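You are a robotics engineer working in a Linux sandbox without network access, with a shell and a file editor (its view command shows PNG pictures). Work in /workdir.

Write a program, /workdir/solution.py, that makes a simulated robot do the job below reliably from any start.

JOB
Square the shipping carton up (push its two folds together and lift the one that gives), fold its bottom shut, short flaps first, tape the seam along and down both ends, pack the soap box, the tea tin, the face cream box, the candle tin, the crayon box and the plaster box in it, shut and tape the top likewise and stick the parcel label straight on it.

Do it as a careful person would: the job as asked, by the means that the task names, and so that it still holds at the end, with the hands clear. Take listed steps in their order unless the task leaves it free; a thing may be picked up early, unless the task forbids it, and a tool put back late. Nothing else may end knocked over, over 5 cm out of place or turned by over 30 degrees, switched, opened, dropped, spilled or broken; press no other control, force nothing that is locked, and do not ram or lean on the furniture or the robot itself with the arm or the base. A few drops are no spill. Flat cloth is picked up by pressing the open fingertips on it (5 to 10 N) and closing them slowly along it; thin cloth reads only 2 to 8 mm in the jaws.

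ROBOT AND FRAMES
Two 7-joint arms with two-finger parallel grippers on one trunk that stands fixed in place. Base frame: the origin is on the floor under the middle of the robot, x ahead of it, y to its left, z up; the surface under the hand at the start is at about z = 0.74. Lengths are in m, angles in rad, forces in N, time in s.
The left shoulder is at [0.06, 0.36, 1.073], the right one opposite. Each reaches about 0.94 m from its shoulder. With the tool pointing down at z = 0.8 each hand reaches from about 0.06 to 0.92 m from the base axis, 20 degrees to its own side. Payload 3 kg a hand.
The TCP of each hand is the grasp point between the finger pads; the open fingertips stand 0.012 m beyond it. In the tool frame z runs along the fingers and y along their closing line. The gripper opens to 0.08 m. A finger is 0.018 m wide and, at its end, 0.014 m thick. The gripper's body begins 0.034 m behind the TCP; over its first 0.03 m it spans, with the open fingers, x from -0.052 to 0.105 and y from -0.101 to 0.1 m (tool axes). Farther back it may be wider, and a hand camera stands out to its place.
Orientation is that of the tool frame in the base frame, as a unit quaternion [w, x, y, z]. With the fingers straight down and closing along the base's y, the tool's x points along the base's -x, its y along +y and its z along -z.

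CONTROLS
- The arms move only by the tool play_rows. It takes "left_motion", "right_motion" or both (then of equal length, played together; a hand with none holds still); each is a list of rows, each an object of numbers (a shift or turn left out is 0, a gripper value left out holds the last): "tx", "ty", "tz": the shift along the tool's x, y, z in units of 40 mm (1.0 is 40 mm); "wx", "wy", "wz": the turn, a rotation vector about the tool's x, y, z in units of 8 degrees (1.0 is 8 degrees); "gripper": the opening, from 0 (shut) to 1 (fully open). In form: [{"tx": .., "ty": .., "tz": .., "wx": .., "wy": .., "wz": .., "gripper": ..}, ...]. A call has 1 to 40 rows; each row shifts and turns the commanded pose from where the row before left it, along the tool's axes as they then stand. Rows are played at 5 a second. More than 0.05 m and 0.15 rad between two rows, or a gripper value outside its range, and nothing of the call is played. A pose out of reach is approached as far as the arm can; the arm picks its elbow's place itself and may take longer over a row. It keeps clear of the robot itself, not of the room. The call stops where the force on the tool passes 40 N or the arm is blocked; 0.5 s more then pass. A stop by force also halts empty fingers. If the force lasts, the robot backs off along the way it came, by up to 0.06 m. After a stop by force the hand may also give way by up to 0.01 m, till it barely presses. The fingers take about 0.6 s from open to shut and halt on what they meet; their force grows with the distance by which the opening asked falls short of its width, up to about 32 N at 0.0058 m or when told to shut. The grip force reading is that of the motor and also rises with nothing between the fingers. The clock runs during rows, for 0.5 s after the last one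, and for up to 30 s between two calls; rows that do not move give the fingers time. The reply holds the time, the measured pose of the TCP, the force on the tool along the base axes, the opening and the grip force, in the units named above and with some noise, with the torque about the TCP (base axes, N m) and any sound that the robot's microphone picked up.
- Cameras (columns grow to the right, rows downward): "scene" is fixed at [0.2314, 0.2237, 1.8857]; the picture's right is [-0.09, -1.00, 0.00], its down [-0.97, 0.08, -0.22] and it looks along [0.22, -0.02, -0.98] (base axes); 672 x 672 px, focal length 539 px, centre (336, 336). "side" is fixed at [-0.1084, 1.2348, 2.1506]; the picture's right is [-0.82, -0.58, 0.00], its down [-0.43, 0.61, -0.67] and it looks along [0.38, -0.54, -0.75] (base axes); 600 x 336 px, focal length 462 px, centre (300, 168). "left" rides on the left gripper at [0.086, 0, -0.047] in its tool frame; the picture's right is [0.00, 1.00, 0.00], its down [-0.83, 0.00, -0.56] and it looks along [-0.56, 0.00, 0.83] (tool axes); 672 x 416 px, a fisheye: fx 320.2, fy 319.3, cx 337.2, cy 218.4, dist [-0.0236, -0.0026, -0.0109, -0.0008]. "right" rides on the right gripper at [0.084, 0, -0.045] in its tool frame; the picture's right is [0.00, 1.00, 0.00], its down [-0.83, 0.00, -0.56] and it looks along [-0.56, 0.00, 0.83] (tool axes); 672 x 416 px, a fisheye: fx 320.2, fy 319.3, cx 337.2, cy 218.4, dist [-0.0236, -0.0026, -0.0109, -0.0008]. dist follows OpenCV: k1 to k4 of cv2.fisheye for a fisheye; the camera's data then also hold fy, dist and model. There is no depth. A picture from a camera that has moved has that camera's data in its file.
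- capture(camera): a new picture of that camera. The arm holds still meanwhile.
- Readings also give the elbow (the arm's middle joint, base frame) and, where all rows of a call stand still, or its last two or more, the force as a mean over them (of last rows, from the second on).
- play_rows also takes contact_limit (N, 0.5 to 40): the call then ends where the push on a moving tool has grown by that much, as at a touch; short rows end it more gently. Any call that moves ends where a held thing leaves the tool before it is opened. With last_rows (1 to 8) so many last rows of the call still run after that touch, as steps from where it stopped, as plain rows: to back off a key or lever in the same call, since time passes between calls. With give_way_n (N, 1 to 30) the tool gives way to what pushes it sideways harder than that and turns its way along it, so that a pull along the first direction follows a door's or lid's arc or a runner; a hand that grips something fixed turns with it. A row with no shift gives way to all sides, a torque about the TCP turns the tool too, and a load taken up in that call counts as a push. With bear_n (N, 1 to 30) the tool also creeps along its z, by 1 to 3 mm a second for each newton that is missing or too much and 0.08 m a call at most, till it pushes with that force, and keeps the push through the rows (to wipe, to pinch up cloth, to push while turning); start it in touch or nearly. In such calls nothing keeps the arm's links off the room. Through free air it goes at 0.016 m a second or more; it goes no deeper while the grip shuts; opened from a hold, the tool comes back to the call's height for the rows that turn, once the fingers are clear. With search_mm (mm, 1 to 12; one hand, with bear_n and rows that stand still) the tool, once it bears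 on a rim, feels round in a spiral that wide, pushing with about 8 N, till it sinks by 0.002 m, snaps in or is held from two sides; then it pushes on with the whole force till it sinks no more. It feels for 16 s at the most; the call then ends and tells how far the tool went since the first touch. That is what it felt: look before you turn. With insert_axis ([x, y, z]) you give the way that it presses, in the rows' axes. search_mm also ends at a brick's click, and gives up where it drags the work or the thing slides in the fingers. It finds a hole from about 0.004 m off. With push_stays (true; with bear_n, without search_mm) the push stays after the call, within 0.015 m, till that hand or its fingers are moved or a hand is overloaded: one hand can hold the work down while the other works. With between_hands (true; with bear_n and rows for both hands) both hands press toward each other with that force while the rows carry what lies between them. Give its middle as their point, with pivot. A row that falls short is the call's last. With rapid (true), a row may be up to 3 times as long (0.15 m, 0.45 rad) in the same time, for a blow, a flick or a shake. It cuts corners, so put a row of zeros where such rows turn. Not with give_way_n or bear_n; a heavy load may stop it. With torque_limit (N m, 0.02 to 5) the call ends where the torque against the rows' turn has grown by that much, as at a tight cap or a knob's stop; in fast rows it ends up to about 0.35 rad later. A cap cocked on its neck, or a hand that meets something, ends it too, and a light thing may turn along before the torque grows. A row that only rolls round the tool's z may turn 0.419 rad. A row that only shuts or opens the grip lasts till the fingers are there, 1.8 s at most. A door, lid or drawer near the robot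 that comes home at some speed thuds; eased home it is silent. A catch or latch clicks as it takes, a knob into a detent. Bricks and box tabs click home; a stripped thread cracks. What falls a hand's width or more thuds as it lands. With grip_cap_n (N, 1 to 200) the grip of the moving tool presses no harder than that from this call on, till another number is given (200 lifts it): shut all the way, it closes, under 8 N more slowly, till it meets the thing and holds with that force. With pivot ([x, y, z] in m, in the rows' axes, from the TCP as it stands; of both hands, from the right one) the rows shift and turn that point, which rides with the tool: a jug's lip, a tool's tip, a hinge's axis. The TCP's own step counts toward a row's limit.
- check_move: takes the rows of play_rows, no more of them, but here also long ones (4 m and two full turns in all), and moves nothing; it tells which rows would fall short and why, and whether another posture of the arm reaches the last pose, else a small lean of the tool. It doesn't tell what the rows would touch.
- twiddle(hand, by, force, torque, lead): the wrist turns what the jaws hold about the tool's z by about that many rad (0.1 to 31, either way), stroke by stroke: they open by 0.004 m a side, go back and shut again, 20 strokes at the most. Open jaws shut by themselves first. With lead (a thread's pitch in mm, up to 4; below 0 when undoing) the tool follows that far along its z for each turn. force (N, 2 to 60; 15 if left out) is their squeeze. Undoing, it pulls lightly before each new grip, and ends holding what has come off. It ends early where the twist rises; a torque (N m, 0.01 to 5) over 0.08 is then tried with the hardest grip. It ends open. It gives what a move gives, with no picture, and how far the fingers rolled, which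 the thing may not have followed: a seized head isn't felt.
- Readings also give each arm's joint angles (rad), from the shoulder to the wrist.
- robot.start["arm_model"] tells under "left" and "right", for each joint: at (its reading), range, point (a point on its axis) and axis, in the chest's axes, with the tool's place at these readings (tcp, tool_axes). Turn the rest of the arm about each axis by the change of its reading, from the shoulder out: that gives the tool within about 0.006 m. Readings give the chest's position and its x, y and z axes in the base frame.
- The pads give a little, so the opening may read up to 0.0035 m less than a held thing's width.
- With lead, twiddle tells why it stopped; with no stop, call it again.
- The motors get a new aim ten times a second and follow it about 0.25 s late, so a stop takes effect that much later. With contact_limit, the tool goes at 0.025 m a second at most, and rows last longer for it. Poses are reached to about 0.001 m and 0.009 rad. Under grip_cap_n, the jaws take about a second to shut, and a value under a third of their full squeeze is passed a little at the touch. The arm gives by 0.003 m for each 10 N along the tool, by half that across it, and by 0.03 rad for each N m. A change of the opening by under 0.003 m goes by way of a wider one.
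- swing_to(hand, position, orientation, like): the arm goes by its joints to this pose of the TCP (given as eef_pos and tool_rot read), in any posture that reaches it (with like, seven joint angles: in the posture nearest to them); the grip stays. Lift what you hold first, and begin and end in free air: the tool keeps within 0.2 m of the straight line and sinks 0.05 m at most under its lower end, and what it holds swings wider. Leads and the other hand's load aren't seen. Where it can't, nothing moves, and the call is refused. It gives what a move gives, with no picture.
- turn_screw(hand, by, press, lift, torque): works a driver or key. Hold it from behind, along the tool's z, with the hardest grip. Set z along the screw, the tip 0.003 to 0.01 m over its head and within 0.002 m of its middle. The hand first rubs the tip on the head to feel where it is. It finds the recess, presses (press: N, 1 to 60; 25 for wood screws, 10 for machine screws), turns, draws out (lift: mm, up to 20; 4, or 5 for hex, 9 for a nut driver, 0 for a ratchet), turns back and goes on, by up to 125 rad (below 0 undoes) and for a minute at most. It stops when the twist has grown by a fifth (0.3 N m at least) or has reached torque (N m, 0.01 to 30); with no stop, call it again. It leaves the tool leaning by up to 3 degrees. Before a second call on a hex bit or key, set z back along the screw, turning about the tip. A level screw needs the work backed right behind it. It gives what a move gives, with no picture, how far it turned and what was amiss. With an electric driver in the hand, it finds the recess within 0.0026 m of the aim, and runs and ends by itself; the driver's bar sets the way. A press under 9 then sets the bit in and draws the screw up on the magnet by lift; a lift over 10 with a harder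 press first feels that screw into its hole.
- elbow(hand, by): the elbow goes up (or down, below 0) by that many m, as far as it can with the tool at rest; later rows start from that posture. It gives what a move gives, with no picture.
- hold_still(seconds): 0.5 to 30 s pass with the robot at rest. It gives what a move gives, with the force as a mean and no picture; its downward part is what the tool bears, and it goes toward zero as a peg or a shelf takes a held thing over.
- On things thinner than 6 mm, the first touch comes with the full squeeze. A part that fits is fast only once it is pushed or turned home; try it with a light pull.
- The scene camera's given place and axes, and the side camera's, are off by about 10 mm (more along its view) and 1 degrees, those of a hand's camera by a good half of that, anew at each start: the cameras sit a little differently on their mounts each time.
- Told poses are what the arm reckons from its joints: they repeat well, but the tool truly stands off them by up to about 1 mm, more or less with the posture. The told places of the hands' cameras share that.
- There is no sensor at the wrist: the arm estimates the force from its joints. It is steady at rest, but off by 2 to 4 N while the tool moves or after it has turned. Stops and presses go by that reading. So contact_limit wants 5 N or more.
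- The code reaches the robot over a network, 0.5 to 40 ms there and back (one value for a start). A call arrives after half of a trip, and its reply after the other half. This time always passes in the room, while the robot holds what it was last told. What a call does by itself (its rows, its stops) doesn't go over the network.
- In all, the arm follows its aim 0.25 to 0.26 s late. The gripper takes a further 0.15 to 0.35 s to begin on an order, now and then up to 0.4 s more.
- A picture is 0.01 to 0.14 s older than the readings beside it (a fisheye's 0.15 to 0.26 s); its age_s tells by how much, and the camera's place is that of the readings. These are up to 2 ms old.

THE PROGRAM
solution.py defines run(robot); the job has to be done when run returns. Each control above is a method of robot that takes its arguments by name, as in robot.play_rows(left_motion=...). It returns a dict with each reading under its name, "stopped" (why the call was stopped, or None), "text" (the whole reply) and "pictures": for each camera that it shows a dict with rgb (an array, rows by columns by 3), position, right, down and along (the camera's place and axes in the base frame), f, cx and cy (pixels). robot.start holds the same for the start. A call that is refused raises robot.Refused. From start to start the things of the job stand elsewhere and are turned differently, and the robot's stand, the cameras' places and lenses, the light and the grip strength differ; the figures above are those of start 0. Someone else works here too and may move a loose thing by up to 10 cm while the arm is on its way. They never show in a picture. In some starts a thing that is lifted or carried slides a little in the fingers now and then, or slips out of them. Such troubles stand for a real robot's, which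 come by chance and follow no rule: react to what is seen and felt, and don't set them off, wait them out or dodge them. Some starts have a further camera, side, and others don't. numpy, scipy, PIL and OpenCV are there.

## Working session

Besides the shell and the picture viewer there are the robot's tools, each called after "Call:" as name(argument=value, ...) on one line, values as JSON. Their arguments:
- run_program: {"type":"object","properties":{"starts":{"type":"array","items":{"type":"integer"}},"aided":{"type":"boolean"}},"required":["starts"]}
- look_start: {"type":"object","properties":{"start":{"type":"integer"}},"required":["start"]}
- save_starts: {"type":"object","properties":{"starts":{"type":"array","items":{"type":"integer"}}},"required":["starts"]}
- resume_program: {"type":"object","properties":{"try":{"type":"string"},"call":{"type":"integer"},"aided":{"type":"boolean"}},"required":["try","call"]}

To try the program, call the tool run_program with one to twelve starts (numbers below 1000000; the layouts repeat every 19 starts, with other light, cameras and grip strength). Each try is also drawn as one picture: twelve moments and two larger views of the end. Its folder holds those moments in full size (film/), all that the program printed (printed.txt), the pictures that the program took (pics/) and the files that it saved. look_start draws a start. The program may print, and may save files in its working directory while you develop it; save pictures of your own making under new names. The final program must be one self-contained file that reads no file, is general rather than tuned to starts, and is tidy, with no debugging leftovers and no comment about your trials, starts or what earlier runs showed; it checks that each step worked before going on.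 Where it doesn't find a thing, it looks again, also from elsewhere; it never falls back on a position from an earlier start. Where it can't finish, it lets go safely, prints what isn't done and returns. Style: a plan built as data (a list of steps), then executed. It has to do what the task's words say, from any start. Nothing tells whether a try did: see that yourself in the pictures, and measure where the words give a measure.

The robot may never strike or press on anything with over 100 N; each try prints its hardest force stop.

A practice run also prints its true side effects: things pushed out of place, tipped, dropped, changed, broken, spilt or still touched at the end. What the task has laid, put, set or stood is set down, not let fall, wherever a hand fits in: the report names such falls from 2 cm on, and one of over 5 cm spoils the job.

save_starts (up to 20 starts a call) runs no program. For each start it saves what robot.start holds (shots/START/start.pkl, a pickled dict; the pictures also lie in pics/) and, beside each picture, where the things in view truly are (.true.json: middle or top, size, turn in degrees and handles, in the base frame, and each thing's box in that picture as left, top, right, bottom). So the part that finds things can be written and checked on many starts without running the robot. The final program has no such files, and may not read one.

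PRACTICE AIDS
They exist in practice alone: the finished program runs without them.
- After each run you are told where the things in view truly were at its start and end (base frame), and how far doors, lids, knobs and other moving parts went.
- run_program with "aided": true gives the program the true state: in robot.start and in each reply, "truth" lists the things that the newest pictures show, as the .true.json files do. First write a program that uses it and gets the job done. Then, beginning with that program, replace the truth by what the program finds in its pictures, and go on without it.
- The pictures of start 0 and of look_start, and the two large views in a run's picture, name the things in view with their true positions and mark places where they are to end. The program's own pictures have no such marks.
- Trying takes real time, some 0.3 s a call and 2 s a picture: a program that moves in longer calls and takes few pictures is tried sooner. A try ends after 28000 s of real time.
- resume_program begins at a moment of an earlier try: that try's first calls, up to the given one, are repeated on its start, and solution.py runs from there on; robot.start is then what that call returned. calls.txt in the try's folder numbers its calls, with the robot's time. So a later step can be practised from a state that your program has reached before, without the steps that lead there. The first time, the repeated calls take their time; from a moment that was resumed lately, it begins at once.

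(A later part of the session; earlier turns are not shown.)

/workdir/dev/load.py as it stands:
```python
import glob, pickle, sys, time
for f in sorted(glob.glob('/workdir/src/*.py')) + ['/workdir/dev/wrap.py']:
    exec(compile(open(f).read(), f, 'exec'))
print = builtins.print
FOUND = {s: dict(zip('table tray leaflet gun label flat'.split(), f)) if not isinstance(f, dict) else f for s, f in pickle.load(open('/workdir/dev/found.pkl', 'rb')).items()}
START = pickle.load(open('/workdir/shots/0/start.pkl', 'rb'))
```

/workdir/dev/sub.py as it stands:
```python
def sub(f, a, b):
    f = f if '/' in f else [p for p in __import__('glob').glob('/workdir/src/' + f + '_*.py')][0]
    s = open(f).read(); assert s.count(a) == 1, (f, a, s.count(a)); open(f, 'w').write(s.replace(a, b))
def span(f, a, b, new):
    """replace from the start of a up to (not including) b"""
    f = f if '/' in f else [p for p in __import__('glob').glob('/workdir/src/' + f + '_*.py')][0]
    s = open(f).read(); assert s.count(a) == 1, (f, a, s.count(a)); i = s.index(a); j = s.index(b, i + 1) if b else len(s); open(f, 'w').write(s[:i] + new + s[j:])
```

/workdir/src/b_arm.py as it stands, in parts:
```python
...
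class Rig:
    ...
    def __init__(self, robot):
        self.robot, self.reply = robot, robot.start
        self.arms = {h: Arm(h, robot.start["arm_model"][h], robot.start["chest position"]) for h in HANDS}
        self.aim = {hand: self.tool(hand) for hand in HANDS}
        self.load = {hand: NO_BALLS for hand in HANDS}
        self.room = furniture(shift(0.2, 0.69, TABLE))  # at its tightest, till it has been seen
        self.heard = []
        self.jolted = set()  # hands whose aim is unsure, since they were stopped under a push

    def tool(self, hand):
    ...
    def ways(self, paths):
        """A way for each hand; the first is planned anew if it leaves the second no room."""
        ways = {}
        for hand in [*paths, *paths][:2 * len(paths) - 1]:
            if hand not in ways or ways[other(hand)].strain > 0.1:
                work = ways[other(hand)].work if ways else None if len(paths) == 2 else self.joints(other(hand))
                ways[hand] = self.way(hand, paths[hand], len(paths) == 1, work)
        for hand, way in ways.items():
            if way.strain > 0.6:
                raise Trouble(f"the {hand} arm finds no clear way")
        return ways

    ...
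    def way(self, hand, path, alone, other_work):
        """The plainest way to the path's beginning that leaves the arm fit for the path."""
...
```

```bash
cd /workdir; cat > /tmp/e.py <<'E'
exec(open('/workdir/dev/sub.py').read())
sub('b','''            if way.strain > 0.6:
''','''            if way.strain > self.most_strain:
                self.most_strain = min(self.most_strain + 0.2, 1)
''')
sub('b','''        self.heard = []
''','''        self.heard = []
        self.most_strain = 0.6  # where the room leaves no way so easy, the margins are narrowed
''')
E
python3 /tmp/e.py; cat dev/exe.py; sed -n 1,200p dev/aid.py | cut -c1-220 | head -90; cat dev/sum
```

```text
def state_of(job):
    d = {k: tuple(v) if isinstance(v, Carton) else v for k, v in vars(job).items() if k not in ('rig', 'eyes', 'put_down', 'otherwise')}
    d['items'] = {n: i.place for n, i in job.items.items()}
    return dict(job=d, aim=job.rig.aim, load=job.rig.load, joints={h: job.rig.joints(h) for h in HANDS}, opening={h: job.rig.opening(h) for h in HANDS}, room={n: [(b.frame, b.half, isinstance(b, Drum)) for b in bs] for n, bs in job.rig.room.items()}, eyes={k: v for k, v in vars(job.eyes).items() if k in ('mounts', 'wood')}, ang=ANG)
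def restore(job, s):
    vars(job).update(s['job']); job.items = {i.name: i._replace(place=job.items[i.name]) for i in ITEMS if i.name in job.items}; job.carton = job.carton and Carton(*job.carton); job.rig.aim, job.rig.load = s['aim'], s['load']
    job.rig.room = {n: [(Drum if d else Box)(f, -h, h) for f, h, d in bs] for n, bs in s['room'].items()}; vars(job.eyes).update(s['eyes']); ANG.update(s['ang'])
    if len(job.rig.load['right']): job.put_down['right'] = job.lower_gun if not job.rig.room['gun'] else lambda: 0
def run(robot):
    global SPY, JOB
    SPY = Spy(robot); JOB = job = Job(SPY); states = {}; first = 0
    if 'RESUME' in globals():
        first, SPY.n, s, globals()['LAST'] = min(pickle.loads(zlib.decompress(base64.b64decode(RESUME))), key=lambda e: sum(norm(pickle.loads(e[2])['joints'][h] - job.rig.joints(h)) for h in HANDS)); restore(job, pickle.loads(s))
    def wrapped(k, step):
        def action(job, *a):
            global STEP; STEP = k
            states.setdefault(k, (k, SPY.n, pickle.dumps(state_of(job)))); pickle.dump(states, open('states.pkl', 'wb'))
            print(f'== {k} {step.title} (call {SPY.n}, cpu {time.process_time():.0f}, {time.strftime("%H:%M")})')
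            try: step.action(job, *a)
            except (Trouble, robot.Refused) as e:
                where = '>'.join(f'{f.name}:{f.lineno}' for f in traceback.extract_tb(e.__traceback__)[1:3]); print('TROUBLE', where); builtins.print(f'trouble {k} #{SPY.n} {where} {str(e)[:70]}')
                SPY.capture(camera='scene'); raise
        return step._replace(action=action)
    try: left = execute(job, [wrapped(*ks) for ks in enumerate(PLAN)][:globals().get('LAST', 99) + 1], first)
    except Exception: print(traceback.format_exc()); builtins.print('CRASH', traceback.format_exc()[-300:]); return
    builtins.print('flaws', job.flaws, 'left', len(left))

# ---- truth in place of sight
SPY = None; JOB = None; SHOTS = []; USE = globals().get('USE', ())
def body_points(wall, ang):
    """name -> (centre, pivot) in the frame with the bottom's rim up"""
    c = Carton(pose(), 90 - wall, [ang.get(n + ' bottom flap', 0) for n in ('left', 'right', 'front', 'back')], [ang.get(n + ' top flap', 0) for n in ('left', 'right', 'front', 'back')])
    names = [f'{s} {p}' for s in ('left', 'right', 'front', 'back') for p in ('wall', 'bottom flap', 'top flap')]
    return c, {n: (apply(f, (0, 0, l / 2)), f[:3, 3]) for n, (f, h, l) in zip(names, c.panels())}
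ANG = {}
def true_carton(truth, guess=None, raw=False):
    T = {(n[16:] or 'front wall'): e for n, e in truth.items() if n.startswith('shipping carton') and 'inside' not in n}
    for n, e in T.items():
        if 'now' in e: ANG['wall' if 'wall' in n else n] = 180 - e['now'] if n == 'back wall' else e['now']
    c, P = body_points(ANG.get('wall', 90), ANG); a, b = [], []
    for n, e in T.items():
        a.append(P[n][0]); b.append(e['centre'])
        if 'flap' in n: a.append(P[n][1]); b.append(e['pivot'])
    a, b = np.array(a), np.array(b); R, rms = Rotation.align_vectors(b - b.mean(0), a - a.mean(0))
    c = c._replace(frame=pose(b.mean(0) - R.apply(a.mean(0)), R.as_matrix()))
    if c.frame[2, 2] < -.7 and not raw:
        c = Carton(c.frame @ shift(z=-HEIGHT) @ turn(Y, 180), -c.skew, [c.lower[k] for k in (1, 0, 2, 3)], [c.upper[k] for k in (1, 0, 2, 3)])
    return c
def true_flat(T):
    c = T.get('shipping carton inside')
    if 'shipping carton' in T: C = vec(*T['shipping carton']['centre'][:2]); yaw = T['shipping carton']['yaw']
    elif c: yaw = c['yaw']; C = vec(*c['top'][:2]) + vec(-sin(yaw), cos(yaw)) * 0.0445
    else:
        k = true_carton(T); yaw = yaw_of(k.frame); C = apply(list(k.panels())[6][0], (0, 0, HEIGHT / 2))[:2]
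    if 'shipping carton back wall' in T:
        e = vec(*T['shipping carton back wall']['pivot'][:2]) - C; yaw = math.degrees(math.atan2(e[1], e[0]))
    return level(*C, TABLE, yaw)
def true_gun(T):
    e = T['blue tape gun']; return level(*e['handles'][0][:2], GUN_HEIGHT, e['yaw'])
def true_label(T):
    e = T['parcel label']; return level(*e['centre'], wrap(e['yaw'] + 90, 180))
def true_items(T):
    return {i: level(*T[i.name]['centre'][:2], T[i.name]['foot_top_z'][0], T[i.name]['yaw']) for i in ITEMS if i.name in T}
def show_carton(c): return f"{xyyaw(c.frame if abs(c.frame[2, 0]) < .7 else c.frame @ turn(Z, -90))} sk {c.skew:.0f} {np.int32(np.round(c.upper))}"
def record(kind, views, *args):
    SHOTS.append(dict(kind=kind, step=STEP, views=[(v.hand, v.number, v.frame, v.balls) for v in views], wood=JOB.eyes.wood, args=[tuple(a) if isinstance(a, tuple) else a for a in args], truth=dict(SPY.truth), ang=dict(A
    pickle.dump(SHOTS, open('shots.pkl', 'wb'))
_view_init = View.__init__
def _init(self, picture, hand, balls):
    _view_init(self, picture, hand, balls); self.number, self.balls = SPY.shots if SPY else 0, balls
View.__init__ = _init
REAL = {n: globals().get(n) for n in ('find_carton', 'find_flat', 'find_gun', 'find_label', 'find_item', 'handle_share', 'untaped', 'share_inside', 'fit_item')}
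def find_carton(views, guess, *more):
    seen = REAL['find_carton'](views, guess, *more)
    try:
        c = true_carton(SPY.truth)
        if np.trace(c.frame[:3, :2].T @ guess.frame[:3, :2]) < 0: c = Carton(c.frame @ turn(Z, 180), c.skew, *[[a[k] for k in (1, 0, 3, 2)] for a in c[2:4]])
    except Exception: c = None
    record('carton', views, guess, c or seen or guess, *more)
    if seen is None: print('CARTON NOT SEEN; guess', show_carton(guess), 'truth', c and show_carton(c))
    else: print('CARTON', show_carton(seen), 'moved', (apart(seen.frame, guess.frame) * vec(1000, 1)).round(), *(['err', ((seen.frame - c.frame)[:2, 3] * 1000).round(), round(apart(seen.frame, c.frame)[1]), round(seen.sk
    return seen
def compare(kind, true, views, *a, **k):
    try: f = true(SPY.truth)
    except Exception: f = None
    seen = REAL['find_' + kind](*a, views, **k); record(kind, views, k, *a)
    print(kind.upper(), *[i.name[:4] for i in a], seen is not None and xyyaw(seen), *([] if f is None else ['truth', xyyaw(f)] if seen is None else ['err', ((seen - f)[:2, 3] * 1000).round(), round(wrap(yaw_of(seen) - ya
def find_flat(views, **k): return compare('flat', true_flat, views, **k)
def find_gun(views, **k): return compare('gun', true_gun, views, **k)
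def find_label(views, z=FEEDER_TOP, raised=0.0, **k):
    r = compare('label', true_label, views, z=z, raised=raised, **k)
    return JOB.label_place() if raised and globals().get('BLIND_LABEL') else r
def find_item(items, views, **k):
    seen = REAL['find_item'](items, views, **k); record('item', views, k, items[0]); e = SPY.truth.get(items[0].name)
    print('ITEM', items[0].name[:4], seen is not None and xyyaw(seen.place), *([seen.size] if seen and len(items) > 1 else []), *([] if e is None else ['truth', e['centre']] if seen is None else ['err', ((seen.place[:3, 
def untaped(views, c):
    r = REAL['untaped'](views, c); record('tape', views, c); e = LENGTH / 2 + CARD
    f = lambda L: ''.join(str(int(np.clip(10 * tape_contrast(views, c, *s), 0, 9))) for s in L)
    print('TAPE', r, f([(-e, z, -X) for z in sweep(-.08, -.005, .005)]), f([(x, CARD / 2, Z) for x in sweep(-.11, .11, .02)]), f([(e, z, X) for z in sweep(-.005, -.08, .005)])); return r
def share_inside(item, views, c):
    r = REAL['share_inside'](item, views, c); record('inside', views, item, c); print(f'INSIDE {r:.2f}'); return r
def fit_item(item, views, place, reach=0.01):
    r = REAL['fit_item'](item, views, place, reach)
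    if reach > .01: record('fingers', views, item, place); print(f'FINGERS {apart(r[0].place, place)[0] * 1000:.0f} q{r[1]:.2f}')
    return r
_way = Rig.way
def _logged_way(self, hand, *a):
    w = _way(self, hand, *a)
    if w.strain > .08 or w.swings: print(f'WAY {hand} {w.strain:.2f} swings {len(w.swings)}', *([w.trail[0].round(1), w.trail[-1].round(1)] if w.swings else []))
    return w
Rig.way = _logged_way
def true_fallen(T):
    e = T['blue tape gun']; h, c = vec(*e['handles'][0]), vec(*e['centre']); best = []
    R0 = Rotation.align_vectors([c - h], [(.0935, .0175, 0)])[0]
    corners = np.array(list(itertools.product((-.06, .247), (-.045, .08), (-.029, .029))))
    for a in np.arange(0, 360, .5):
#!/bin/bash
# sum run_glob : notable lines
for d in /workdir/runs/$1*; do echo "--- $(basename $d)"; awk '/^== /{k=$2} /STOP.*changed by as much/ && k>=18 && k<=23 {next} /STOP|^TAPE|NOT SEEN|False|^LABEL|thud/{print k": "$0; next} /^CARTON/{s=$0; sub(/.*moved \[ */,"",s); if (s+0>14) print k": "$0; next} /^HANDLE/{h=h" "$2} /^INSIDE/{i=i" "$2} /^FINGERS/{f=f" "$2$3} /^WAY/{if ($3>.25) print k": "$1,$2,$3,$5} END{print "H"h" I"i" F"f}' $d/log.txt | sed -e 's/\([^0-9]\)0\.\([0-9]\)/\1.\2/g; s/ (the readings.*//; s/  */ /g; s/: the force on the tool passed its limit//' | cut -c1-190; done
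```

```bash
cd /workdir; cp -r src bak/src_1310; ./build dev/wrap.py dev/aid.py dev/exe.py; F=18 L=19 python3 dev/dry.py -v 2
```

```text
2711 solution.py
2 18 pack the soap box t=21 swings=0 cpu=0.2   (0.534,0.024,-5)
2 19 pack the tea tin t=29 swings=2 cpu=1.5   (0.534,0.024,-5)
2 total t=50 swings=2 calls=46 edge 0.4 work (0.534,0.024,-5)
```

Call:
run_program(starts=[55,56,68,57,58,59,60,63,64,67], aided=true)

```text
start 55: the program ran to its end; ended at 908 s after 470 calls; force stops 0; side effects: none; picture: runs/071_start55/film.png
truly, at the start (base frame, m): shipping carton middle [0.579, 0.1, 0.742], turned -69.0 degrees; soap box middle [0.603, 0.444, 0.758], turned 36.0 degrees; shipping carton inside top [0.537, 0.084, 0.828], turned -69.0 degrees; tea tin middle [0.687, 0.498, 0.765], turned 53.0 degrees; face cream box middle [0.771, 0.552, 0.765], turned 29.0 degrees; candle tin middle [0.649, 0.372, 0.761], turned -2.0 degrees; crayon box middle [0.734, 0.426, 0.754], turned 31.0 degrees; plaster box middle [0.818, 0.48, 0.757], turned 37.0 degrees; parcel label middle [0.675, -0.432, 0.815], turned -85.0 degrees; shipping carton back wall middle [0.64, -0.059, 0.752], turned to 178.0 degrees (shut 90.0, open 0.0); shipping carton back top flap middle [0.727, -0.025, 0.752], turned to 0.0 degrees (shut 90.0, open 0.0); shipping carton back bottom flap middle [0.552, -0.093, 0.752], turned to 0.0 degrees (shut 90.0, open 0.0); shipping carton front top flap middle [0.666, 0.133, 0.742], turned to 0.0 degrees (shut 90.0, open 0.0); shipping carton left wall middle [0.566, 0.132, 0.749], turned to 2.0 degrees (shut 90.0, open 0.0); shipping carton left top flap middle [0.65, 0.165, 0.749], turned to 0.0 degrees (shut 90.0, open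 0.0); shipping carton front bottom flap middle [0.491, 0.066, 0.742], turned to 0.0 degrees (shut 90.0, open 0.0)
truly, at the end (base frame, m): shipping carton middle [0.579, 0.11, 0.792], turned -5.0 degrees; soap box middle [0.65, -0.026, 0.761], turned 83.0 degrees; shipping carton inside top [0.571, 0.024, 0.748], turned -5.0 degrees; tea tin middle [0.662, 0.053, 0.768], turned 73.0 degrees; face cream box middle [0.484, 0.071, 0.768], turned -19.0 degrees; crayon box middle [0.476, -0.007, 0.757], turned 84.0 degrees; plaster box middle [0.563, -0.018, 0.756], turned 84.0 degrees; parcel label middle [0.561, -0.017, 0.845], turned -95.0 degrees; shipping carton back top flap middle [0.568, -0.02, 0.843], turned to 90.1 degrees (shut 90.0, open 0.0); shipping carton front top flap middle [0.575, 0.067, 0.843], turned to 90.1 degrees (shut 90.0, open 0.0); shipping carton left top flap middle [0.493, 0.031, 0.839], turned to 89.8 degrees (shut 90.0, open 0.0); shipping carton back wall middle [0.564, -0.063, 0.792], turned to 90.2 degrees (shut 90.0, open 0.0); shipping carton left wall middle [0.45, 0.035, 0.792], turned to 89.8 degrees (shut 90.0, open 0.0); shipping carton right top flap middle [0.65, 0.016, 0.839], turned to 89.8 degrees (shut 90.0, open 0.0); shipping carton left bottom flap middle [0.493, 0.031, 0.745], turned to 89.7 degrees (shut 90.0, open 0.0); shipping carton back bottom flap middle [0.568, -0.02, 0.742], turned to 90.0 degrees (shut 90.0, open 0.0)
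truly, parts that move: shipping carton back wall turns from 90 (shut) to 0 (open) degrees: 178 at the start, 45 to 178 on the way, 90.2 at the end; shipping carton back top flap turns from 90 (shut) to 0 (open) degrees: 0 at the start, -83.9 to 90.3 on the way, 90.1 at the end; shipping carton back bottom flap turns from 90 (shut) to 0 (open) degrees: 0 at the start, -1.4 to 90.3 on the way, 90 at the end; shipping carton front top flap turns from 90 (shut) to 0 (open) degrees: 0 at the start, -85.5 to 90.3 on the way, 90.1 at the end; shipping carton left wall turns from 90 (shut) to 0 (open) degrees: 2 at the start, 2 to 135 on the way, 89.8 at the end; shipping carton left top flap turns from 90 (shut) to 0 (open) degrees: 0 at the start, -90.5 to 117.3 on the way, 89.8 at the end; shipping carton front bottom flap turns from 90 (shut) to 0 (open) degrees: 0 at the start, -1.9 to 90.3 on the way, 90 at the end; shipping carton left bottom flap turns from 90 (shut) to 0 (open) degrees: 0 at the start, 0 to 124.4 on the way, 89.7 at the end
flaws [] left 0

start 56: the program did not end by itself; ended at 16 s after 20 calls; force stops 0; side effects: none; picture: runs/071_start56/film.png
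truly, at the start (base frame, m): shipping carton middle [0.377, 0.271, 0.742], turned -3.0 degrees; soap box middle [0.645, 0.472, 0.758], turned 168.0 degrees; shipping carton inside top [0.374, 0.226, 0.828], turned -3.0 degrees; tea tin middle [0.549, 0.498, 0.765], turned -175.0 degrees; face cream box middle [0.452, 0.524, 0.765], turned 161.0 degrees; candle tin middle [0.668, 0.555, 0.761], turned 130.0 degrees; crayon box middle [0.571, 0.581, 0.754], turned 163.0 degrees; plaster box middle [0.474, 0.607, 0.757], turned 169.0 degrees; parcel label middle [0.474, -0.378, 0.815], turned -85.0 degrees; blue tape gun middle [0.443, -0.157, 0.769], turned 3.0 degrees; shipping carton back bottom flap middle [0.541, 0.167, 0.752], turned to 0.0 degrees (shut 90.0, open 0.0); picking tray middle [0.56, 0.539, 0.747], turned 165.0 degrees; shipping carton left top flap middle [0.347, 0.363, 0.749], turned to 0.0 degrees (shut 90.0, open 0.0); shipping carton front top flap middle [0.382, 0.364, 0.742], turned to 0.0 degrees (shut 90.0, open 0.0); shipping carton front bottom flap middle [0.371, 0.177, 0.742], turned to 0.0 degrees (shut 90.0, open 0.0); shipping carton left bottom flap middle [0.336, 0.183, 0.749], turned to 0.0 degrees (shut 90.0, open 0.0)
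truly, at the end (base frame, m): shipping carton middle [0.377, 0.271, 0.742], turned -3.0 degrees; soap box middle [0.645, 0.472, 0.758], turned 168.0 degrees; shipping carton inside top [0.374, 0.226, 0.828], turned -3.0 degrees; tea tin middle [0.549, 0.498, 0.765], turned -175.0 degrees; face cream box middle [0.452, 0.524, 0.765], turned 161.0 degrees; candle tin middle [0.668, 0.555, 0.761], turned 130.0 degrees; crayon box middle [0.571, 0.581, 0.754], turned 163.0 degrees; plaster box middle [0.474, 0.607, 0.757], turned 169.0 degrees; parcel label middle [0.474, -0.378, 0.815], turned -85.0 degrees; blue tape gun middle [0.443, -0.157, 0.769], turned 3.0 degrees; shipping carton back bottom flap middle [0.541, 0.167, 0.752], turned to 0.0 degrees (shut 90.0, open 0.0); shipping carton back wall middle [0.546, 0.261, 0.752], turned to 178.0 degrees (shut 90.0, open 0.0); shipping carton right bottom flap middle [0.576, 0.169, 0.745], turned to -0.0 degrees (shut 90.0, open 0.0); label feeder middle [0.5, -0.376, 0.777], turned -85.0 degrees; shipping carton back top flap middle [0.552, 0.354, 0.752], turned to 0.0 degrees (shut 90.0, open 0.0); shipping carton front bottom flap middle [0.371, 0.177, 0.742], turned to 0.0 degrees (shut 90.0, open 0.0)
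truly, parts that move: shipping carton back bottom flap turns from 90 (shut) to 0 (open) degrees: 0 at the start, 0 to 0 on the way, 0 at the end; shipping carton left top flap turns from 90 (shut) to 0 (open) degrees: 0 at the start, 0 to 0 on the way, 0 at the end; shipping carton front top flap turns from 90 (shut) to 0 (open) degrees: 0 at the start, 0 to 0 on the way, 0 at the end; shipping carton front bottom flap turns from 90 (shut) to 0 (open) degrees: 0 at the start, 0 to 0 on the way, 0 at the end; shipping carton left bottom flap turns from 90 (shut) to 0 (open) degrees: 0 at the start, 0 to 0 on the way, 0 at the end; shipping carton back top flap turns from 90 (shut) to 0 (open) degrees: 0 at the start, 0 to 0 on the way, 0 at the end; shipping carton left wall turns from 90 (shut) to 0 (open) degrees: 2 at the start, 2 to 2 on the way, 2 at the end; shipping carton back wall turns from 90 (shut) to 0 (open) degrees: 178 at the start, 178 to 178 on the way, 178 at the end

start 68: the program ran to its end; ended at 109 s after 45 calls; force stops 0; side effects: none; picture: runs/071_start68/film.png
truly, at the start (base frame, m): shipping carton middle [0.617, 0.268, 0.742], turned -90.0 degrees; soap box middle [0.74, 0.682, 0.758], turned -112.0 degrees; shipping carton inside top [0.573, 0.267, 0.828], turned -90.0 degrees; tea tin middle [0.698, 0.591, 0.765], turned -95.0 degrees; face cream box middle [0.656, 0.5, 0.765], turned -119.0 degrees; candle tin middle [0.662, 0.718, 0.761], turned -150.0 degrees; crayon box middle [0.62, 0.627, 0.754], turned -117.0 degrees; plaster box middle [0.578, 0.536, 0.757], turned -111.0 degrees; parcel label middle [0.598, -0.27, 0.815], turned -105.0 degrees; shipping carton back bottom flap middle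 [0.525, 0.097, 0.752], turned to 0.0 degrees (shut 90.0, open 0.0); picking tray middle [0.659, 0.609, 0.747], turned -115.0 degrees; shipping carton left bottom flap middle [0.527, 0.302, 0.749], turned to 0.0 degrees (shut 90.0, open 0.0); blue tape gun middle [0.578, -0.095, 0.769], turned -2.0 degrees; shipping carton back wall middle [0.618, 0.098, 0.752], turned to 178.0 degrees (shut 90.0, open 0.0); shipping carton front bottom flap middle [0.523, 0.267, 0.742], turned to 0.0 degrees (shut 90.0, open 0.0); shipping carton left wall middle [0.617, 0.303, 0.749], turned to 2.0 degrees (shut 90.0, open 0.0)
truly, at the end (base frame, m): shipping carton middle [0.617, 0.268, 0.742], turned -90.0 degrees; soap box middle [0.74, 0.682, 0.758], turned -112.0 degrees; shipping carton inside top [0.573, 0.267, 0.828], turned -90.0 degrees; tea tin middle [0.698, 0.591, 0.765], turned -95.0 degrees; face cream box middle [0.656, 0.5, 0.765], turned -119.0 degrees; candle tin middle [0.662, 0.718, 0.761], turned -150.0 degrees; crayon box middle [0.62, 0.627, 0.754], turned -117.0 degrees; plaster box middle [0.578, 0.536, 0.757], turned -111.0 degrees; parcel label middle [0.598, -0.27, 0.815], turned -105.0 degrees; shipping carton back wall middle [0.618, 0.098, 0.752], turned to 178.0 degrees (shut 90.0, open 0.0); shipping carton left wall middle [0.617, 0.303, 0.749], turned to 2.0 degrees (shut 90.0, open 0.0); shipping carton back bottom flap middle [0.525, 0.097, 0.752], turned to 0.0 degrees (shut 90.0, open 0.0); shipping carton left bottom flap middle [0.527, 0.302, 0.749], turned to 0.0 degrees (shut 90.0, open 0.0); shipping carton back top flap middle [0.712, 0.098, 0.752], turned to 0.0 degrees (shut 90.0, open 0.0); shipping carton left top flap middle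 [0.707, 0.303, 0.749], turned to 0.0 degrees (shut 90.0, open 0.0); shipping carton front bottom flap middle [0.523, 0.267, 0.742], turned to 0.0 degrees (shut 90.0, open 0.0)
truly, parts that move: shipping carton back bottom flap turns from 90 (shut) to 0 (open) degrees: 0 at the start, 0 to 0 on the way, 0 at the end; shipping carton left bottom flap turns from 90 (shut) to 0 (open) degrees: 0 at the start, 0 to 0 on the way, 0 at the end; shipping carton back wall turns from 90 (shut) to 0 (open) degrees: 178 at the start, 178 to 178 on the way, 178 at the end; shipping carton front bottom flap turns from 90 (shut) to 0 (open) degrees: 0 at the start, 0 to 0 on the way, 0 at the end; shipping carton left wall turns from 90 (shut) to 0 (open) degrees: 2 at the start, 2 to 2 on the way, 2 at the end; shipping carton back top flap turns from 90 (shut) to 0 (open) degrees: 0 at the start, 0 to 0 on the way, 0 at the end; shipping carton left top flap turns from 90 (shut) to 0 (open) degrees: 0 at the start, 0 to 0 on the way, 0 at the end; shipping carton right bottom flap turns from 90 (shut) to 0 (open) degrees: -0 at the start, -0 to -0 on the way, -0 at the end
trouble 2 #24 lay_out:1762>reach:519 the right arm finds no clear way
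trouble 2 #28 lay_out:1759>reach:519 the right arm finds no clear way
trouble 2 #32 lay_out:1759>reach:519 the right arm finds no clear way
trouble 2 #36 lay_out:1759>reach:519 the right arm finds no clear way
trouble 2 #40 lay_out:1759>reach:519 the right arm finds no clear way
trouble 2 #44 lay_out:1759>reach:519 the right arm finds no clear way
flaws [] left 37

start 57: the simulator could not run this start; take another

start 58: the program ran to its end; ended at 1088 s after 555 calls; force stops 0; side effects: none; picture: runs/071_start58/film.png
truly, at the start (base frame, m): shipping carton middle [0.385, 0.177, 0.742], turned -75.0 degrees; soap box middle [0.531, 0.447, 0.758], turned 127.0 degrees; shipping carton inside top [0.342, 0.165, 0.828], turned -75.0 degrees; tea tin middle [0.475, 0.53, 0.765], turned 144.0 degrees; face cream box middle [0.418, 0.612, 0.765], turned 120.0 degrees; candle tin middle [0.602, 0.496, 0.761], turned 89.0 degrees; crayon box middle [0.545, 0.578, 0.754], turned 122.0 degrees; plaster box middle [0.489, 0.661, 0.757], turned 128.0 degrees; parcel label middle [0.494, -0.325, 0.815], turned -91.0 degrees; shipping carton back top flap middle [0.52, 0.038, 0.752], turned to 0.0 degrees (shut 90.0, open 0.0); shipping carton back wall middle [0.43, 0.013, 0.752], turned to 178.0 degrees (shut 90.0, open 0.0); shipping carton front top flap middle [0.475, 0.202, 0.742], turned to 0.0 degrees (shut 90.0, open 0.0); shipping carton left top flap middle [0.462, 0.234, 0.749], turned to 0.0 degrees (shut 90.0, open 0.0); shipping carton back bottom flap middle [0.339, -0.012, 0.752], turned to 0.0 degrees (shut 90.0, open 0.0); shipping carton left wall middle [0.375, 0.21, 0.749], turned to 2.0 degrees (shut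 90.0, open 0.0); shipping carton front bottom flap middle [0.294, 0.151, 0.742], turned to 0.0 degrees (shut 90.0, open 0.0)
truly, at the end (base frame, m): shipping carton middle [0.364, 0.232, 0.792], turned 15.0 degrees; soap box middle [0.471, 0.133, 0.761], turned 104.0 degrees; shipping carton inside top [0.386, 0.148, 0.748], turned 15.0 degrees; tea tin middle [0.461, 0.212, 0.768], turned 167.0 degrees; face cream box middle [0.29, 0.172, 0.768], turned 87.0 degrees; candle tin middle [0.375, 0.186, 0.76], turned 89.0 degrees; crayon box middle [0.31, 0.09, 0.757], turned 104.0 degrees; plaster box middle [0.395, 0.113, 0.756], turned 104.0 degrees; parcel label middle [0.395, 0.107, 0.845], turned -75.0 degrees; shipping carton front top flap middle [0.375, 0.19, 0.843], turned to 90.1 degrees (shut 90.0, open 0.0); shipping carton left top flap middle [0.31, 0.128, 0.839], turned to 89.8 degrees (shut 90.0, open 0.0); shipping carton back top flap middle [0.398, 0.106, 0.843], turned to 90.1 degrees (shut 90.0, open 0.0); shipping carton right top flap middle [0.463, 0.168, 0.839], turned to 89.8 degrees (shut 90.0, open 0.0); shipping carton left wall middle [0.269, 0.116, 0.792], turned to 89.6 degrees (shut 90.0, open 0.0); shipping carton back wall middle [0.409, 0.064, 0.792], turned to 90.4 degrees (shut 90.0, open 0.0); shipping carton right wall middle [0.504, 0.179, 0.792], turned to 89.6 degrees (shut 90.0, open 0.0)
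truly, parts that move: shipping carton back top flap turns from 90 (shut) to 0 (open) degrees: 0 at the start, -87.1 to 90.3 on the way, 90.1 at the end; shipping carton back wall turns from 90 (shut) to 0 (open) degrees: 178 at the start, 45 to 178 on the way, 90.4 at the end; shipping carton front top flap turns from 90 (shut) to 0 (open) degrees: 0 at the start, -87.6 to 90.3 on the way, 90.1 at the end; shipping carton left top flap turns from 90 (shut) to 0 (open) degrees: 0 at the start, -89.9 to 116.5 on the way, 89.8 at the end; shipping carton back bottom flap turns from 90 (shut) to 0 (open) degrees: 0 at the start, -1.1 to 90.3 on the way, 90 at the end; shipping carton left wall turns from 90 (shut) to 0 (open) degrees: 2 at the start, 2 to 135 on the way, 89.6 at the end; shipping carton front bottom flap turns from 90 (shut) to 0 (open) degrees: 0 at the start, -2.2 to 90.3 on the way, 90 at the end; shipping carton right top flap turns from 90 (shut) to 0 (open) degrees: -0 at the start, -90.8 to 118.8 on the way, 89.8 at the end
trouble 19 #254 pack:2380>stow:2336 the tea tin is not between the fingers
flaws [] left 0

start 59: the program ran to its end; ended at 1057 s after 564 calls; force stops 1, the hardest at 40 N; side effects: none; picture: runs/071_start59/film.png
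truly, at the start (base frame, m): shipping carton middle [0.635, 0.01, 0.742], turned -85.0 degrees; soap box middle [0.483, 0.234, 0.758], turned 100.0 degrees; shipping carton inside top [0.591, 0.006, 0.828], turned -85.0 degrees; tea tin middle [0.471, 0.333, 0.765], turned 117.0 degrees; face cream box middle [0.46, 0.432, 0.765], turned 93.0 degrees; candle tin middle [0.568, 0.244, 0.761], turned 62.0 degrees; crayon box middle [0.557, 0.343, 0.754], turned 95.0 degrees; plaster box middle [0.545, 0.442, 0.757], turned 101.0 degrees; parcel label middle [0.625, -0.524, 0.815], turned -88.0 degrees; shipping carton front bottom flap middle [0.542, 0.001, 0.742], turned to 0.0 degrees (shut 90.0, open 0.0); shipping carton left bottom flap middle [0.542, 0.037, 0.749], turned to 0.0 degrees (shut 90.0, open 0.0); shipping carton back bottom flap middle [0.558, -0.168, 0.752], turned to 0.0 degrees (shut 90.0, open 0.0); picking tray middle [0.514, 0.338, 0.747], turned 97.0 degrees; shipping carton left wall middle [0.632, 0.045, 0.749], turned to 2.0 degrees (shut 90.0, open 0.0); shipping carton back wall middle [0.651, -0.159, 0.752], turned to 178.0 degrees (shut 90.0, open 0.0); shipping carton left top flap middle [0.722, 0.054, 0.749], turned to 0.0 degrees (shut 90.0, open 0.0)
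truly, at the end (base frame, m): shipping carton middle [0.553, 0.102, 0.792], turned -2.0 degrees; soap box middle [0.628, -0.027, 0.761], turned 87.0 degrees; shipping carton inside top [0.551, 0.015, 0.748], turned -2.0 degrees; tea tin middle [0.639, 0.053, 0.768], turned 128.0 degrees; face cream box middle [0.462, 0.056, 0.768], turned 74.0 degrees; candle tin middle [0.548, 0.05, 0.76], turned -61.0 degrees; crayon box middle [0.46, -0.022, 0.757], turned 89.0 degrees; plaster box middle [0.545, -0.028, 0.756], turned 89.0 degrees; parcel label middle [0.542, -0.025, 0.845], turned -92.0 degrees; shipping carton back top flap middle [0.552, -0.028, 0.843], turned to 90.1 degrees (shut 90.0, open 0.0); shipping carton front top flap middle [0.552, 0.059, 0.843], turned to 90.1 degrees (shut 90.0, open 0.0); shipping carton left top flap middle [0.473, 0.018, 0.839], turned to 89.8 degrees (shut 90.0, open 0.0); shipping carton back wall middle [0.551, -0.072, 0.792], turned to 91.0 degrees (shut 90.0, open 0.0); shipping carton left wall middle [0.43, 0.019, 0.792], turned to 89.0 degrees (shut 90.0, open 0.0); shipping carton right top flap middle [0.631, 0.012, 0.839], turned to 89.8 degrees (shut 90.0, open 0.0); shipping carton left bottom flap middle [0.473, 0.018, 0.745], turned to 89.7 degrees (shut 90.0, open 0.0)
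truly, parts that move: shipping carton front bottom flap turns from 90 (shut) to 0 (open) degrees: 0 at the start, -1.5 to 90.3 on the way, 90 at the end; shipping carton left bottom flap turns from 90 (shut) to 0 (open) degrees: 0 at the start, 0 to 126 on the way, 89.7 at the end; shipping carton back bottom flap turns from 90 (shut) to 0 (open) degrees: 0 at the start, -1.3 to 90.3 on the way, 90 at the end; shipping carton left wall turns from 90 (shut) to 0 (open) degrees: 2 at the start, 2 to 135 on the way, 89 at the end; shipping carton back wall turns from 90 (shut) to 0 (open) degrees: 178 at the start, 45 to 178 on the way, 91 at the end; shipping carton left top flap turns from 90 (shut) to 0 (open) degrees: 0 at the start, -90.8 to 114.5 on the way, 89.8 at the end; shipping carton front top flap turns from 90 (shut) to 0 (open) degrees: 0 at the start, -86.7 to 90.3 on the way, 90.1 at the end; shipping carton back top flap turns from 90 (shut) to 0 (open) degrees: 0 at the start, -86.4 to 90.3 on the way, 90.1 at the end
trouble 4 #52 upturn:1871>tumble:1838 stopped (right hand): the force on the tool passed its limit at 40 N (
trouble 18 #201 pack:2380>stow:2336 the soap box is not between the fingers
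trouble 18 #245 pack:2380>stow:2336 the soap box is not between the fingers
flaws [] left 0

start 60: the program ran to its end; ended at 935 s after 499 calls; force stops 0; side effects: none; picture: runs/071_start60/film.png
truly, at the start (base frame, m): shipping carton middle [0.599, 0.059, 0.742], turned -82.0 degrees; soap box middle [0.561, 0.328, 0.758], turned 59.0 degrees; shipping carton inside top [0.555, 0.052, 0.828], turned -82.0 degrees; tea tin middle [0.617, 0.41, 0.765], turned 76.0 degrees; face cream box middle [0.674, 0.493, 0.765], turned 52.0 degrees; candle tin middle [0.632, 0.279, 0.761], turned 21.0 degrees; crayon box middle [0.689, 0.362, 0.754], turned 54.0 degrees; plaster box middle [0.745, 0.444, 0.757], turned 60.0 degrees; parcel label middle [0.691, -0.481, 0.815], turned -80.0 degrees; shipping carton back bottom flap middle [0.53, -0.123, 0.752], turned to 0.0 degrees (shut 90.0, open 0.0); shipping carton right bottom flap middle [0.538, -0.157, 0.745], turned to -0.0 degrees (shut 90.0, open 0.0); shipping carton back wall middle [0.623, -0.11, 0.752], turned to 178.0 degrees (shut 90.0, open 0.0); shipping carton right wall middle [0.628, -0.145, 0.745], turned to 2.0 degrees (shut 90.0, open 0.0); shipping carton front bottom flap middle [0.506, 0.045, 0.742], turned to 0.0 degrees (shut 90.0, open 0.0); shipping carton back top flap middle [0.716, -0.097, 0.752], turned to 0.0 degrees (shut 90.0, open 0.0); shipping carton left bottom flap middle [0.505, 0.081, 0.749], turned to 0.0 degrees (shut 90.0, open 0.0)
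truly, at the end (base frame, m): shipping carton middle [0.579, 0.112, 0.792], turned -7.0 degrees; soap box middle [0.65, -0.025, 0.761], turned 81.0 degrees; shipping carton inside top [0.568, 0.026, 0.748], turned -7.0 degrees; tea tin middle [0.662, 0.054, 0.768], turned 94.0 degrees; face cream box middle [0.489, 0.076, 0.768], turned 67.0 degrees; candle tin middle [0.575, 0.06, 0.76], turned 119.0 degrees; crayon box middle [0.476, -0.006, 0.757], turned 85.0 degrees; parcel label middle [0.556, -0.011, 0.845], turned -97.0 degrees; shipping carton back top flap middle [0.565, -0.017, 0.843], turned to 90.1 degrees (shut 90.0, open 0.0); shipping carton front top flap middle [0.573, 0.07, 0.843], turned to 90.1 degrees (shut 90.0, open 0.0); shipping carton left top flap middle [0.491, 0.036, 0.839], turned to 89.8 degrees (shut 90.0, open 0.0); shipping carton back wall middle [0.56, -0.06, 0.792], turned to 91.1 degrees (shut 90.0, open 0.0); shipping carton left wall middle [0.448, 0.041, 0.792], turned to 88.9 degrees (shut 90.0, open 0.0); shipping carton right top flap middle [0.647, 0.016, 0.839], turned to 89.8 degrees (shut 90.0, open 0.0); shipping carton back bottom flap middle [0.565, -0.017, 0.742], turned to 90.0 degrees (shut 90.0, open 0.0); shipping carton left bottom flap middle [0.491, 0.036, 0.745], turned to 89.7 degrees (shut 90.0, open 0.0)
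truly, parts that move: shipping carton back bottom flap turns from 90 (shut) to 0 (open) degrees: 0 at the start, -1.4 to 90.3 on the way, 90 at the end; shipping carton right bottom flap turns from 90 (shut) to 0 (open) degrees: -0 at the start, -0 to 127.1 on the way, 89.8 at the end; shipping carton back wall turns from 90 (shut) to 0 (open) degrees: 178 at the start, 45 to 178 on the way, 91.1 at the end; shipping carton right wall turns from 90 (shut) to 0 (open) degrees: 2 at the start, 2 to 135 on the way, 88.9 at the end; shipping carton front bottom flap turns from 90 (shut) to 0 (open) degrees: 0 at the start, -1.9 to 90.3 on the way, 90 at the end; shipping carton back top flap turns from 90 (shut) to 0 (open) degrees: 0 at the start, -84.7 to 90.3 on the way, 90.1 at the end; shipping carton left bottom flap turns from 90 (shut) to 0 (open) degrees: 0 at the start, 0 to 126.6 on the way, 89.7 at the end; shipping carton left wall turns from 90 (shut) to 0 (open) degrees: 2 at the start, 2 to 107.1 on the way, 88.9 at the end
flaws [] left 0

start 63: the simulator could not run this start; take another

start 64: the program ran to its end; ended at 945 s after 483 calls; force stops 0; side effects: none; picture: runs/071_start64/film.png
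truly, at the start (base frame, m): shipping carton middle [0.531, 0.157, 0.742], turned -74.0 degrees; soap box middle [0.704, 0.499, 0.758], turned -141.0 degrees; shipping carton inside top [0.488, 0.145, 0.828], turned -74.0 degrees; tea tin middle [0.623, 0.44, 0.765], turned -124.0 degrees; face cream box middle [0.543, 0.381, 0.765], turned -148.0 degrees; candle tin middle [0.653, 0.569, 0.761], turned -179.0 degrees; crayon box middle [0.573, 0.51, 0.754], turned -146.0 degrees; plaster box middle [0.492, 0.451, 0.757], turned -140.0 degrees; parcel label middle [0.61, -0.374, 0.815], turned -102.0 degrees; shipping carton back bottom flap middle [0.486, -0.032, 0.752], turned to 0.0 degrees (shut 90.0, open 0.0); shipping carton back wall middle [0.577, -0.007, 0.752], turned to 178.0 degrees (shut 90.0, open 0.0); shipping carton front bottom flap middle [0.441, 0.132, 0.742], turned to 0.0 degrees (shut 90.0, open 0.0); shipping carton left bottom flap middle [0.435, 0.167, 0.749], turned to 0.0 degrees (shut 90.0, open 0.0); shipping carton left wall middle [0.522, 0.191, 0.749], turned to 2.0 degrees (shut 90.0, open 0.0); shipping carton back top flap middle [0.667, 0.018, 0.752], turned to 0.0 degrees (shut 90.0, open 0.0); shipping carton front top flap middle [0.621, 0.182, 0.742], turned to 0.0 degrees (shut 90.0, open 0.0)
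truly, at the end (base frame, m): shipping carton middle [0.411, 0.216, 0.792], turned 11.0 degrees; soap box middle [0.519, 0.112, 0.761], turned -79.0 degrees; shipping carton inside top [0.428, 0.131, 0.748], turned 11.0 degrees; tea tin middle [0.507, 0.182, 0.768], turned -127.0 degrees; face cream box middle [0.334, 0.153, 0.768], turned 87.0 degrees; candle tin middle [0.419, 0.167, 0.76], turned -179.0 degrees; crayon box middle [0.349, 0.077, 0.757], turned -78.0 degrees; plaster box middle [0.434, 0.093, 0.756], turned -79.0 degrees; parcel label middle [0.43, 0.092, 0.845], turned -79.0 degrees; shipping carton front top flap middle [0.42, 0.174, 0.843], turned to 90.1 degrees (shut 90.0, open 0.0); shipping carton left top flap middle [0.351, 0.116, 0.839], turned to 89.8 degrees (shut 90.0, open 0.0); shipping carton back top flap middle [0.437, 0.088, 0.843], turned to 90.0 degrees (shut 90.0, open 0.0); shipping carton right top flap middle [0.506, 0.146, 0.839], turned to 89.8 degrees (shut 90.0, open 0.0); shipping carton back wall middle [0.446, 0.046, 0.792], turned to 90.4 degrees (shut 90.0, open 0.0); shipping carton left wall middle [0.309, 0.108, 0.792], turned to 89.6 degrees (shut 90.0, open 0.0); shipping carton right wall middle [0.548, 0.154, 0.792], turned to 89.6 degrees (shut 90.0, open 0.0)
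truly, parts that move: shipping carton back bottom flap turns from 90 (shut) to 0 (open) degrees: 0 at the start, -0.8 to 90.3 on the way, 90 at the end; shipping carton back wall turns from 90 (shut) to 0 (open) degrees: 178 at the start, 45 to 178 on the way, 90.4 at the end; shipping carton front bottom flap turns from 90 (shut) to 0 (open) degrees: 0 at the start, -1.4 to 90.3 on the way, 90 at the end; shipping carton left bottom flap turns from 90 (shut) to 0 (open) degrees: 0 at the start, 0 to 127.2 on the way, 89.7 at the end; shipping carton left wall turns from 90 (shut) to 0 (open) degrees: 2 at the start, 2 to 135 on the way, 89.6 at the end; shipping carton back top flap turns from 90 (shut) to 0 (open) degrees: 0 at the start, -84.5 to 90.3 on the way, 90 at the end; shipping carton front top flap turns from 90 (shut) to 0 (open) degrees: 0 at the start, -87.3 to 90.3 on the way, 90.1 at the end; shipping carton left top flap turns from 90 (shut) to 0 (open) degrees: 0 at the start, -89 to 113.6 on the way, 89.8 at the end
flaws [] left 0

start 67: the program ran to its end; ended at 1065 s after 567 calls; force stops 1, the hardest at 40 N; side effects: none; picture: runs/071_start67/film.png
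truly, at the start (base frame, m): shipping carton middle [0.53, 0.096, 0.742], turned -68.0 degrees; soap box middle [0.579, 0.422, 0.758], turned 17.0 degrees; shipping carton inside top [0.488, 0.079, 0.828], turned -68.0 degrees; tea tin middle [0.676, 0.446, 0.765], turned 34.0 degrees; face cream box middle [0.773, 0.471, 0.765], turned 10.0 degrees; candle tin middle [0.6, 0.338, 0.761], turned -21.0 degrees; crayon box middle [0.697, 0.363, 0.754], turned 12.0 degrees; plaster box middle [0.794, 0.387, 0.757], turned 18.0 degrees; parcel label middle [0.575, -0.426, 0.815], turned -89.0 degrees; shipping carton back wall middle [0.594, -0.062, 0.752], turned to 178.0 degrees (shut 90.0, open 0.0); shipping carton back bottom flap middle [0.507, -0.097, 0.752], turned to 0.0 degrees (shut 90.0, open 0.0); shipping carton back top flap middle [0.681, -0.026, 0.752], turned to 0.0 degrees (shut 90.0, open 0.0); shipping carton front bottom flap middle [0.443, 0.06, 0.742], turned to 0.0 degrees (shut 90.0, open 0.0); shipping carton left wall middle [0.516, 0.128, 0.749], turned to 2.0 degrees (shut 90.0, open 0.0); shipping carton left bottom flap middle [0.433, 0.094, 0.749], turned to 0.0 degrees (shut 90.0, open 0.0); shipping carton front top flap middle [0.617, 0.131, 0.742], turned to 0.0 degrees (shut 90.0, open 0.0)
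truly, at the end (base frame, m): shipping carton middle [0.428, 0.185, 0.792], turned 7.0 degrees; soap box middle [0.529, 0.067, 0.761], turned -84.0 degrees; shipping carton inside top [0.439, 0.099, 0.748], turned 7.0 degrees; candle tin middle [0.435, 0.133, 0.76], turned -18.0 degrees; plaster box middle [0.444, 0.06, 0.756], turned 97.0 degrees; parcel label middle [0.435, 0.057, 0.845], turned -83.0 degrees; shipping carton front top flap middle [0.434, 0.142, 0.843], turned to 90.1 degrees (shut 90.0, open 0.0); shipping carton back top flap middle [0.447, 0.056, 0.843], turned to 90.1 degrees (shut 90.0, open 0.0); shipping carton left top flap middle [0.362, 0.09, 0.839], turned to 89.8 degrees (shut 90.0, open 0.0); shipping carton back wall middle [0.452, 0.013, 0.792], turned to 90.8 degrees (shut 90.0, open 0.0); shipping carton right top flap middle [0.518, 0.108, 0.839], turned to 89.8 degrees (shut 90.0, open 0.0); shipping carton left wall middle [0.319, 0.084, 0.792], turned to 89.2 degrees (shut 90.0, open 0.0); shipping carton front bottom flap middle [0.434, 0.142, 0.742], turned to 90.0 degrees (shut 90.0, open 0.0); shipping carton left bottom flap middle [0.362, 0.09, 0.745], turned to 89.7 degrees (shut 90.0, open 0.0); shipping carton right wall middle [0.561, 0.114, 0.792], turned to 89.2 degrees (shut 90.0, open 0.0); shipping carton back bottom flap middle [0.447, 0.056, 0.742], turned to 90.0 degrees (shut 90.0, open 0.0)
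truly, parts that move: shipping carton back wall turns from 90 (shut) to 0 (open) degrees: 178 at the start, 45 to 178 on the way, 90.8 at the end; shipping carton back bottom flap turns from 90 (shut) to 0 (open) degrees: 0 at the start, -1.3 to 90.3 on the way, 90 at the end; shipping carton back top flap turns from 90 (shut) to 0 (open) degrees: 0 at the start, -85.8 to 90.3 on the way, 90.1 at the end; shipping carton front bottom flap turns from 90 (shut) to 0 (open) degrees: 0 at the start, 0 to 90.3 on the way, 90 at the end; shipping carton left wall turns from 90 (shut) to 0 (open) degrees: 2 at the start, 2 to 135 on the way, 89.2 at the end; shipping carton left bottom flap turns from 90 (shut) to 0 (open) degrees: 0 at the start, 0 to 124.7 on the way, 89.7 at the end; shipping carton front top flap turns from 90 (shut) to 0 (open) degrees: 0 at the start, -86.5 to 90.3 on the way, 90.1 at the end; shipping carton left top flap turns from 90 (shut) to 0 (open) degrees: 0 at the start, -89.4 to 119.4 on the way, 89.8 at the end
trouble 18 #219 pack:2380>stow:2336 the soap box is not between the fingers
flaws [] left 0
```

```bash
cd /workdir; ls runs/071_start56 runs/071_start57 runs/071_start63 2>&1 | head -30; tail -5 runs/071_start56/printed.txt; tail -8 runs/071_start56/log.txt | cut -c1-200; tail -3 runs/071_start56/calls.txt | cut -c1-200; dev/lg 071_start68 0 2 | cut -c1-200 | head -34; grep "^== [012] " runs/071_*/log.txt | cut -c1-100 | grep "== 1"
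```

```text
runs/071_start56:
calls.txt
film
film.png
log.txt
pics
printed.txt
solution.py
states.pkl

runs/071_start57:
log.txt
pics
printed.txt
shots.pkl
solution.py
states.pkl

runs/071_start63:
log.txt
pics
printed.txt
shots.pkl
solution.py
states.pkl
  #5 play5 t=4.0 L(0.500,0.500,1.082) F(-0,0,2) o80.0 R(0.518,0.050,1.081) F(-3,2,2) o80.0 |  
  #6 hold t=5.0 L(0.500,0.500,1.080) F(1,1,1) o80.0 R(0.520,0.050,1.080) F(-1,2,3) o80.0 |  
  #9 play8 t=7.2 L(0.501,0.620,1.080) F(0,0,0) o80.0 R(0.500,-0.100,1.100) F(-1,4,1) o80.0 |  
  #10 hold t=8.2 L(0.500,0.620,1.080) F(1,1,0) o80.0 R(0.500,-0.101,1.100) F(-1,4,1) o80.0 |  
  #13 play11 t=11.0 L(0.500,0.321,1.100) F(-0,2,2) o80.0 R(0.520,-0.280,1.060) F(-1,0,1) o80.0 |  
  #14 hold t=12.0 L(0.500,0.320,1.100) F(0,1,2) o80.0 R(0.520,-0.280,1.060) F(-0,0,1) o80.0 |  
  #17 play10 t=14.6 L(0.520,0.200,1.100) F(-1,1,0) o80.0 R(0.450,-0.200,1.100) F(-1,0,1) o80.0 |  
  #18 hold t=15.6 L(0.520,0.200,1.100) F(-1,1,0) o80.0 R(0.450,-0.200,1.100) F(-0,0,1) o80.0 |  
18 15.6 s hold_still
19 15.6 s capture
20 15.7 s capture
--- 071_start68
== 0 find the things (call 0,cpu 1,12:38)
 #1 play4 t=1.4 L(.420,.450,1.119) F(0,-0,-1) o80.0 R(.419,-.120,1.120) F(1,-1,-0) o80.0 | C=617,268,742,-90,0 
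 #5 play5 t=4.4 L(.500,.499,1.080) F(-1,-1,0) o80.0 R(.520,.051,1.080) F(2,-0,-0) o80.0 | 
 #9 play8 t=7.8 L(.500,.621,1.080) F(0,-0,0) o80.0 R(.500,-.100,1.100) F(0,-2,1) o80.0 | 
 #13 play11 t=11.7 L(.500,.322,1.100) F(1,-0,0) o80.0 R(.519,-.279,1.060) F(1,0,0) o80.0 | 
 #17 play10 t=15.6 L(.520,.200,1.099) F(1,-1,-1) o80.0 R(.450,-.200,1.100) F(0,-2,-4) o80.0 | 
FLAT (.619,.264,-90) err [ 1. -3.] 0
GUN (.484,-.109,-2) err [ 0. -1.] 0
LABEL (.598,-.271,-15) err [-0. -1.] 0
ITEM soap (.740,.682,67) err [-0. 0. 0.] -1
ITEM tea (.697,.591,-15) err [-1. 0. 0.] 0
ITEM face (.655,.500,61) err [-1. 0. 0.] 0
ITEM cand (.661,.718,-15) err [-1. 0. 0.] 0
ITEM cray (.620,.627,63) err [0. 0. 0.] 0
ITEM plas (.577,.536,69) err [-1. 0. 0.] 0
== 1 make room for taping (call 20,cpu 17,12:39)
== 2 make room round the flat carton (call 20,cpu 17,12:39)
 #21 play11 t=36.2 L(.605,.294,.965) F(-0,0,-1) o5.0 R(.606,.095,.966) F(2,-2,-6) o5.5 | 
FLAT (.617,.164,90) err [ -0. -104.] 0
WAY right 5.94 swings 0
WAY left .40 swings 0
TROUBLE lay_out:1762>reach:519
Trouble in the step 'make room round the flat carton': the right arm finds no clear way
 #26 play1 t=45.5 L(.605,.294,.964) F(-0,0,-1) o15.0 | 
 #27 play1 t=46.7 R(.606,.095,.967) F(1,-1,-4) o15.5 | 
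 #28 play7 t=48.9 L(.605,.294,1.069) F(-0,-0,-1) o15.0 R(.606,.094,1.070) F(-0,-2,-5) o15.5 | 
== 2 make room round the flat carton (call 28,cpu 61,12:49)
WAY right 3.98 swings 0
WAY left .40 swings 0
TROUBLE lay_out:1759>reach:519
Trouble in the step 'make room round the flat carton': the right arm finds no clear way
 #30 play1 t=73.3 L(.605,.294,1.069) F(0,-0,-1) o25.0 M.2 | 
 #31 play1 t=74.7 R(.606,.094,1.070) F(-1,-2,-5) o25.5 M.1 | 
runs/071_start55/log.txt:== 1 make room for taping (call 20, cpu 60, 12:49)
runs/071_start58/log.txt:== 1 make room for taping (call 20, cpu 18, 12:39)
runs/071_start59/log.txt:== 1 make room for taping (call 20, cpu 57, 12:49)
runs/071_start60/log.txt:== 1 make room for taping (call 20, cpu 17, 12:39)
runs/071_start64/log.txt:== 1 make room for taping (call 20, cpu 18, 12:39)
runs/071_start67/log.txt:== 1 make room for taping (call 20, cpu 20, 12:40)
runs/071_start68/log.txt:== 1 make room for taping (call 20, cpu 17, 12:39)
```

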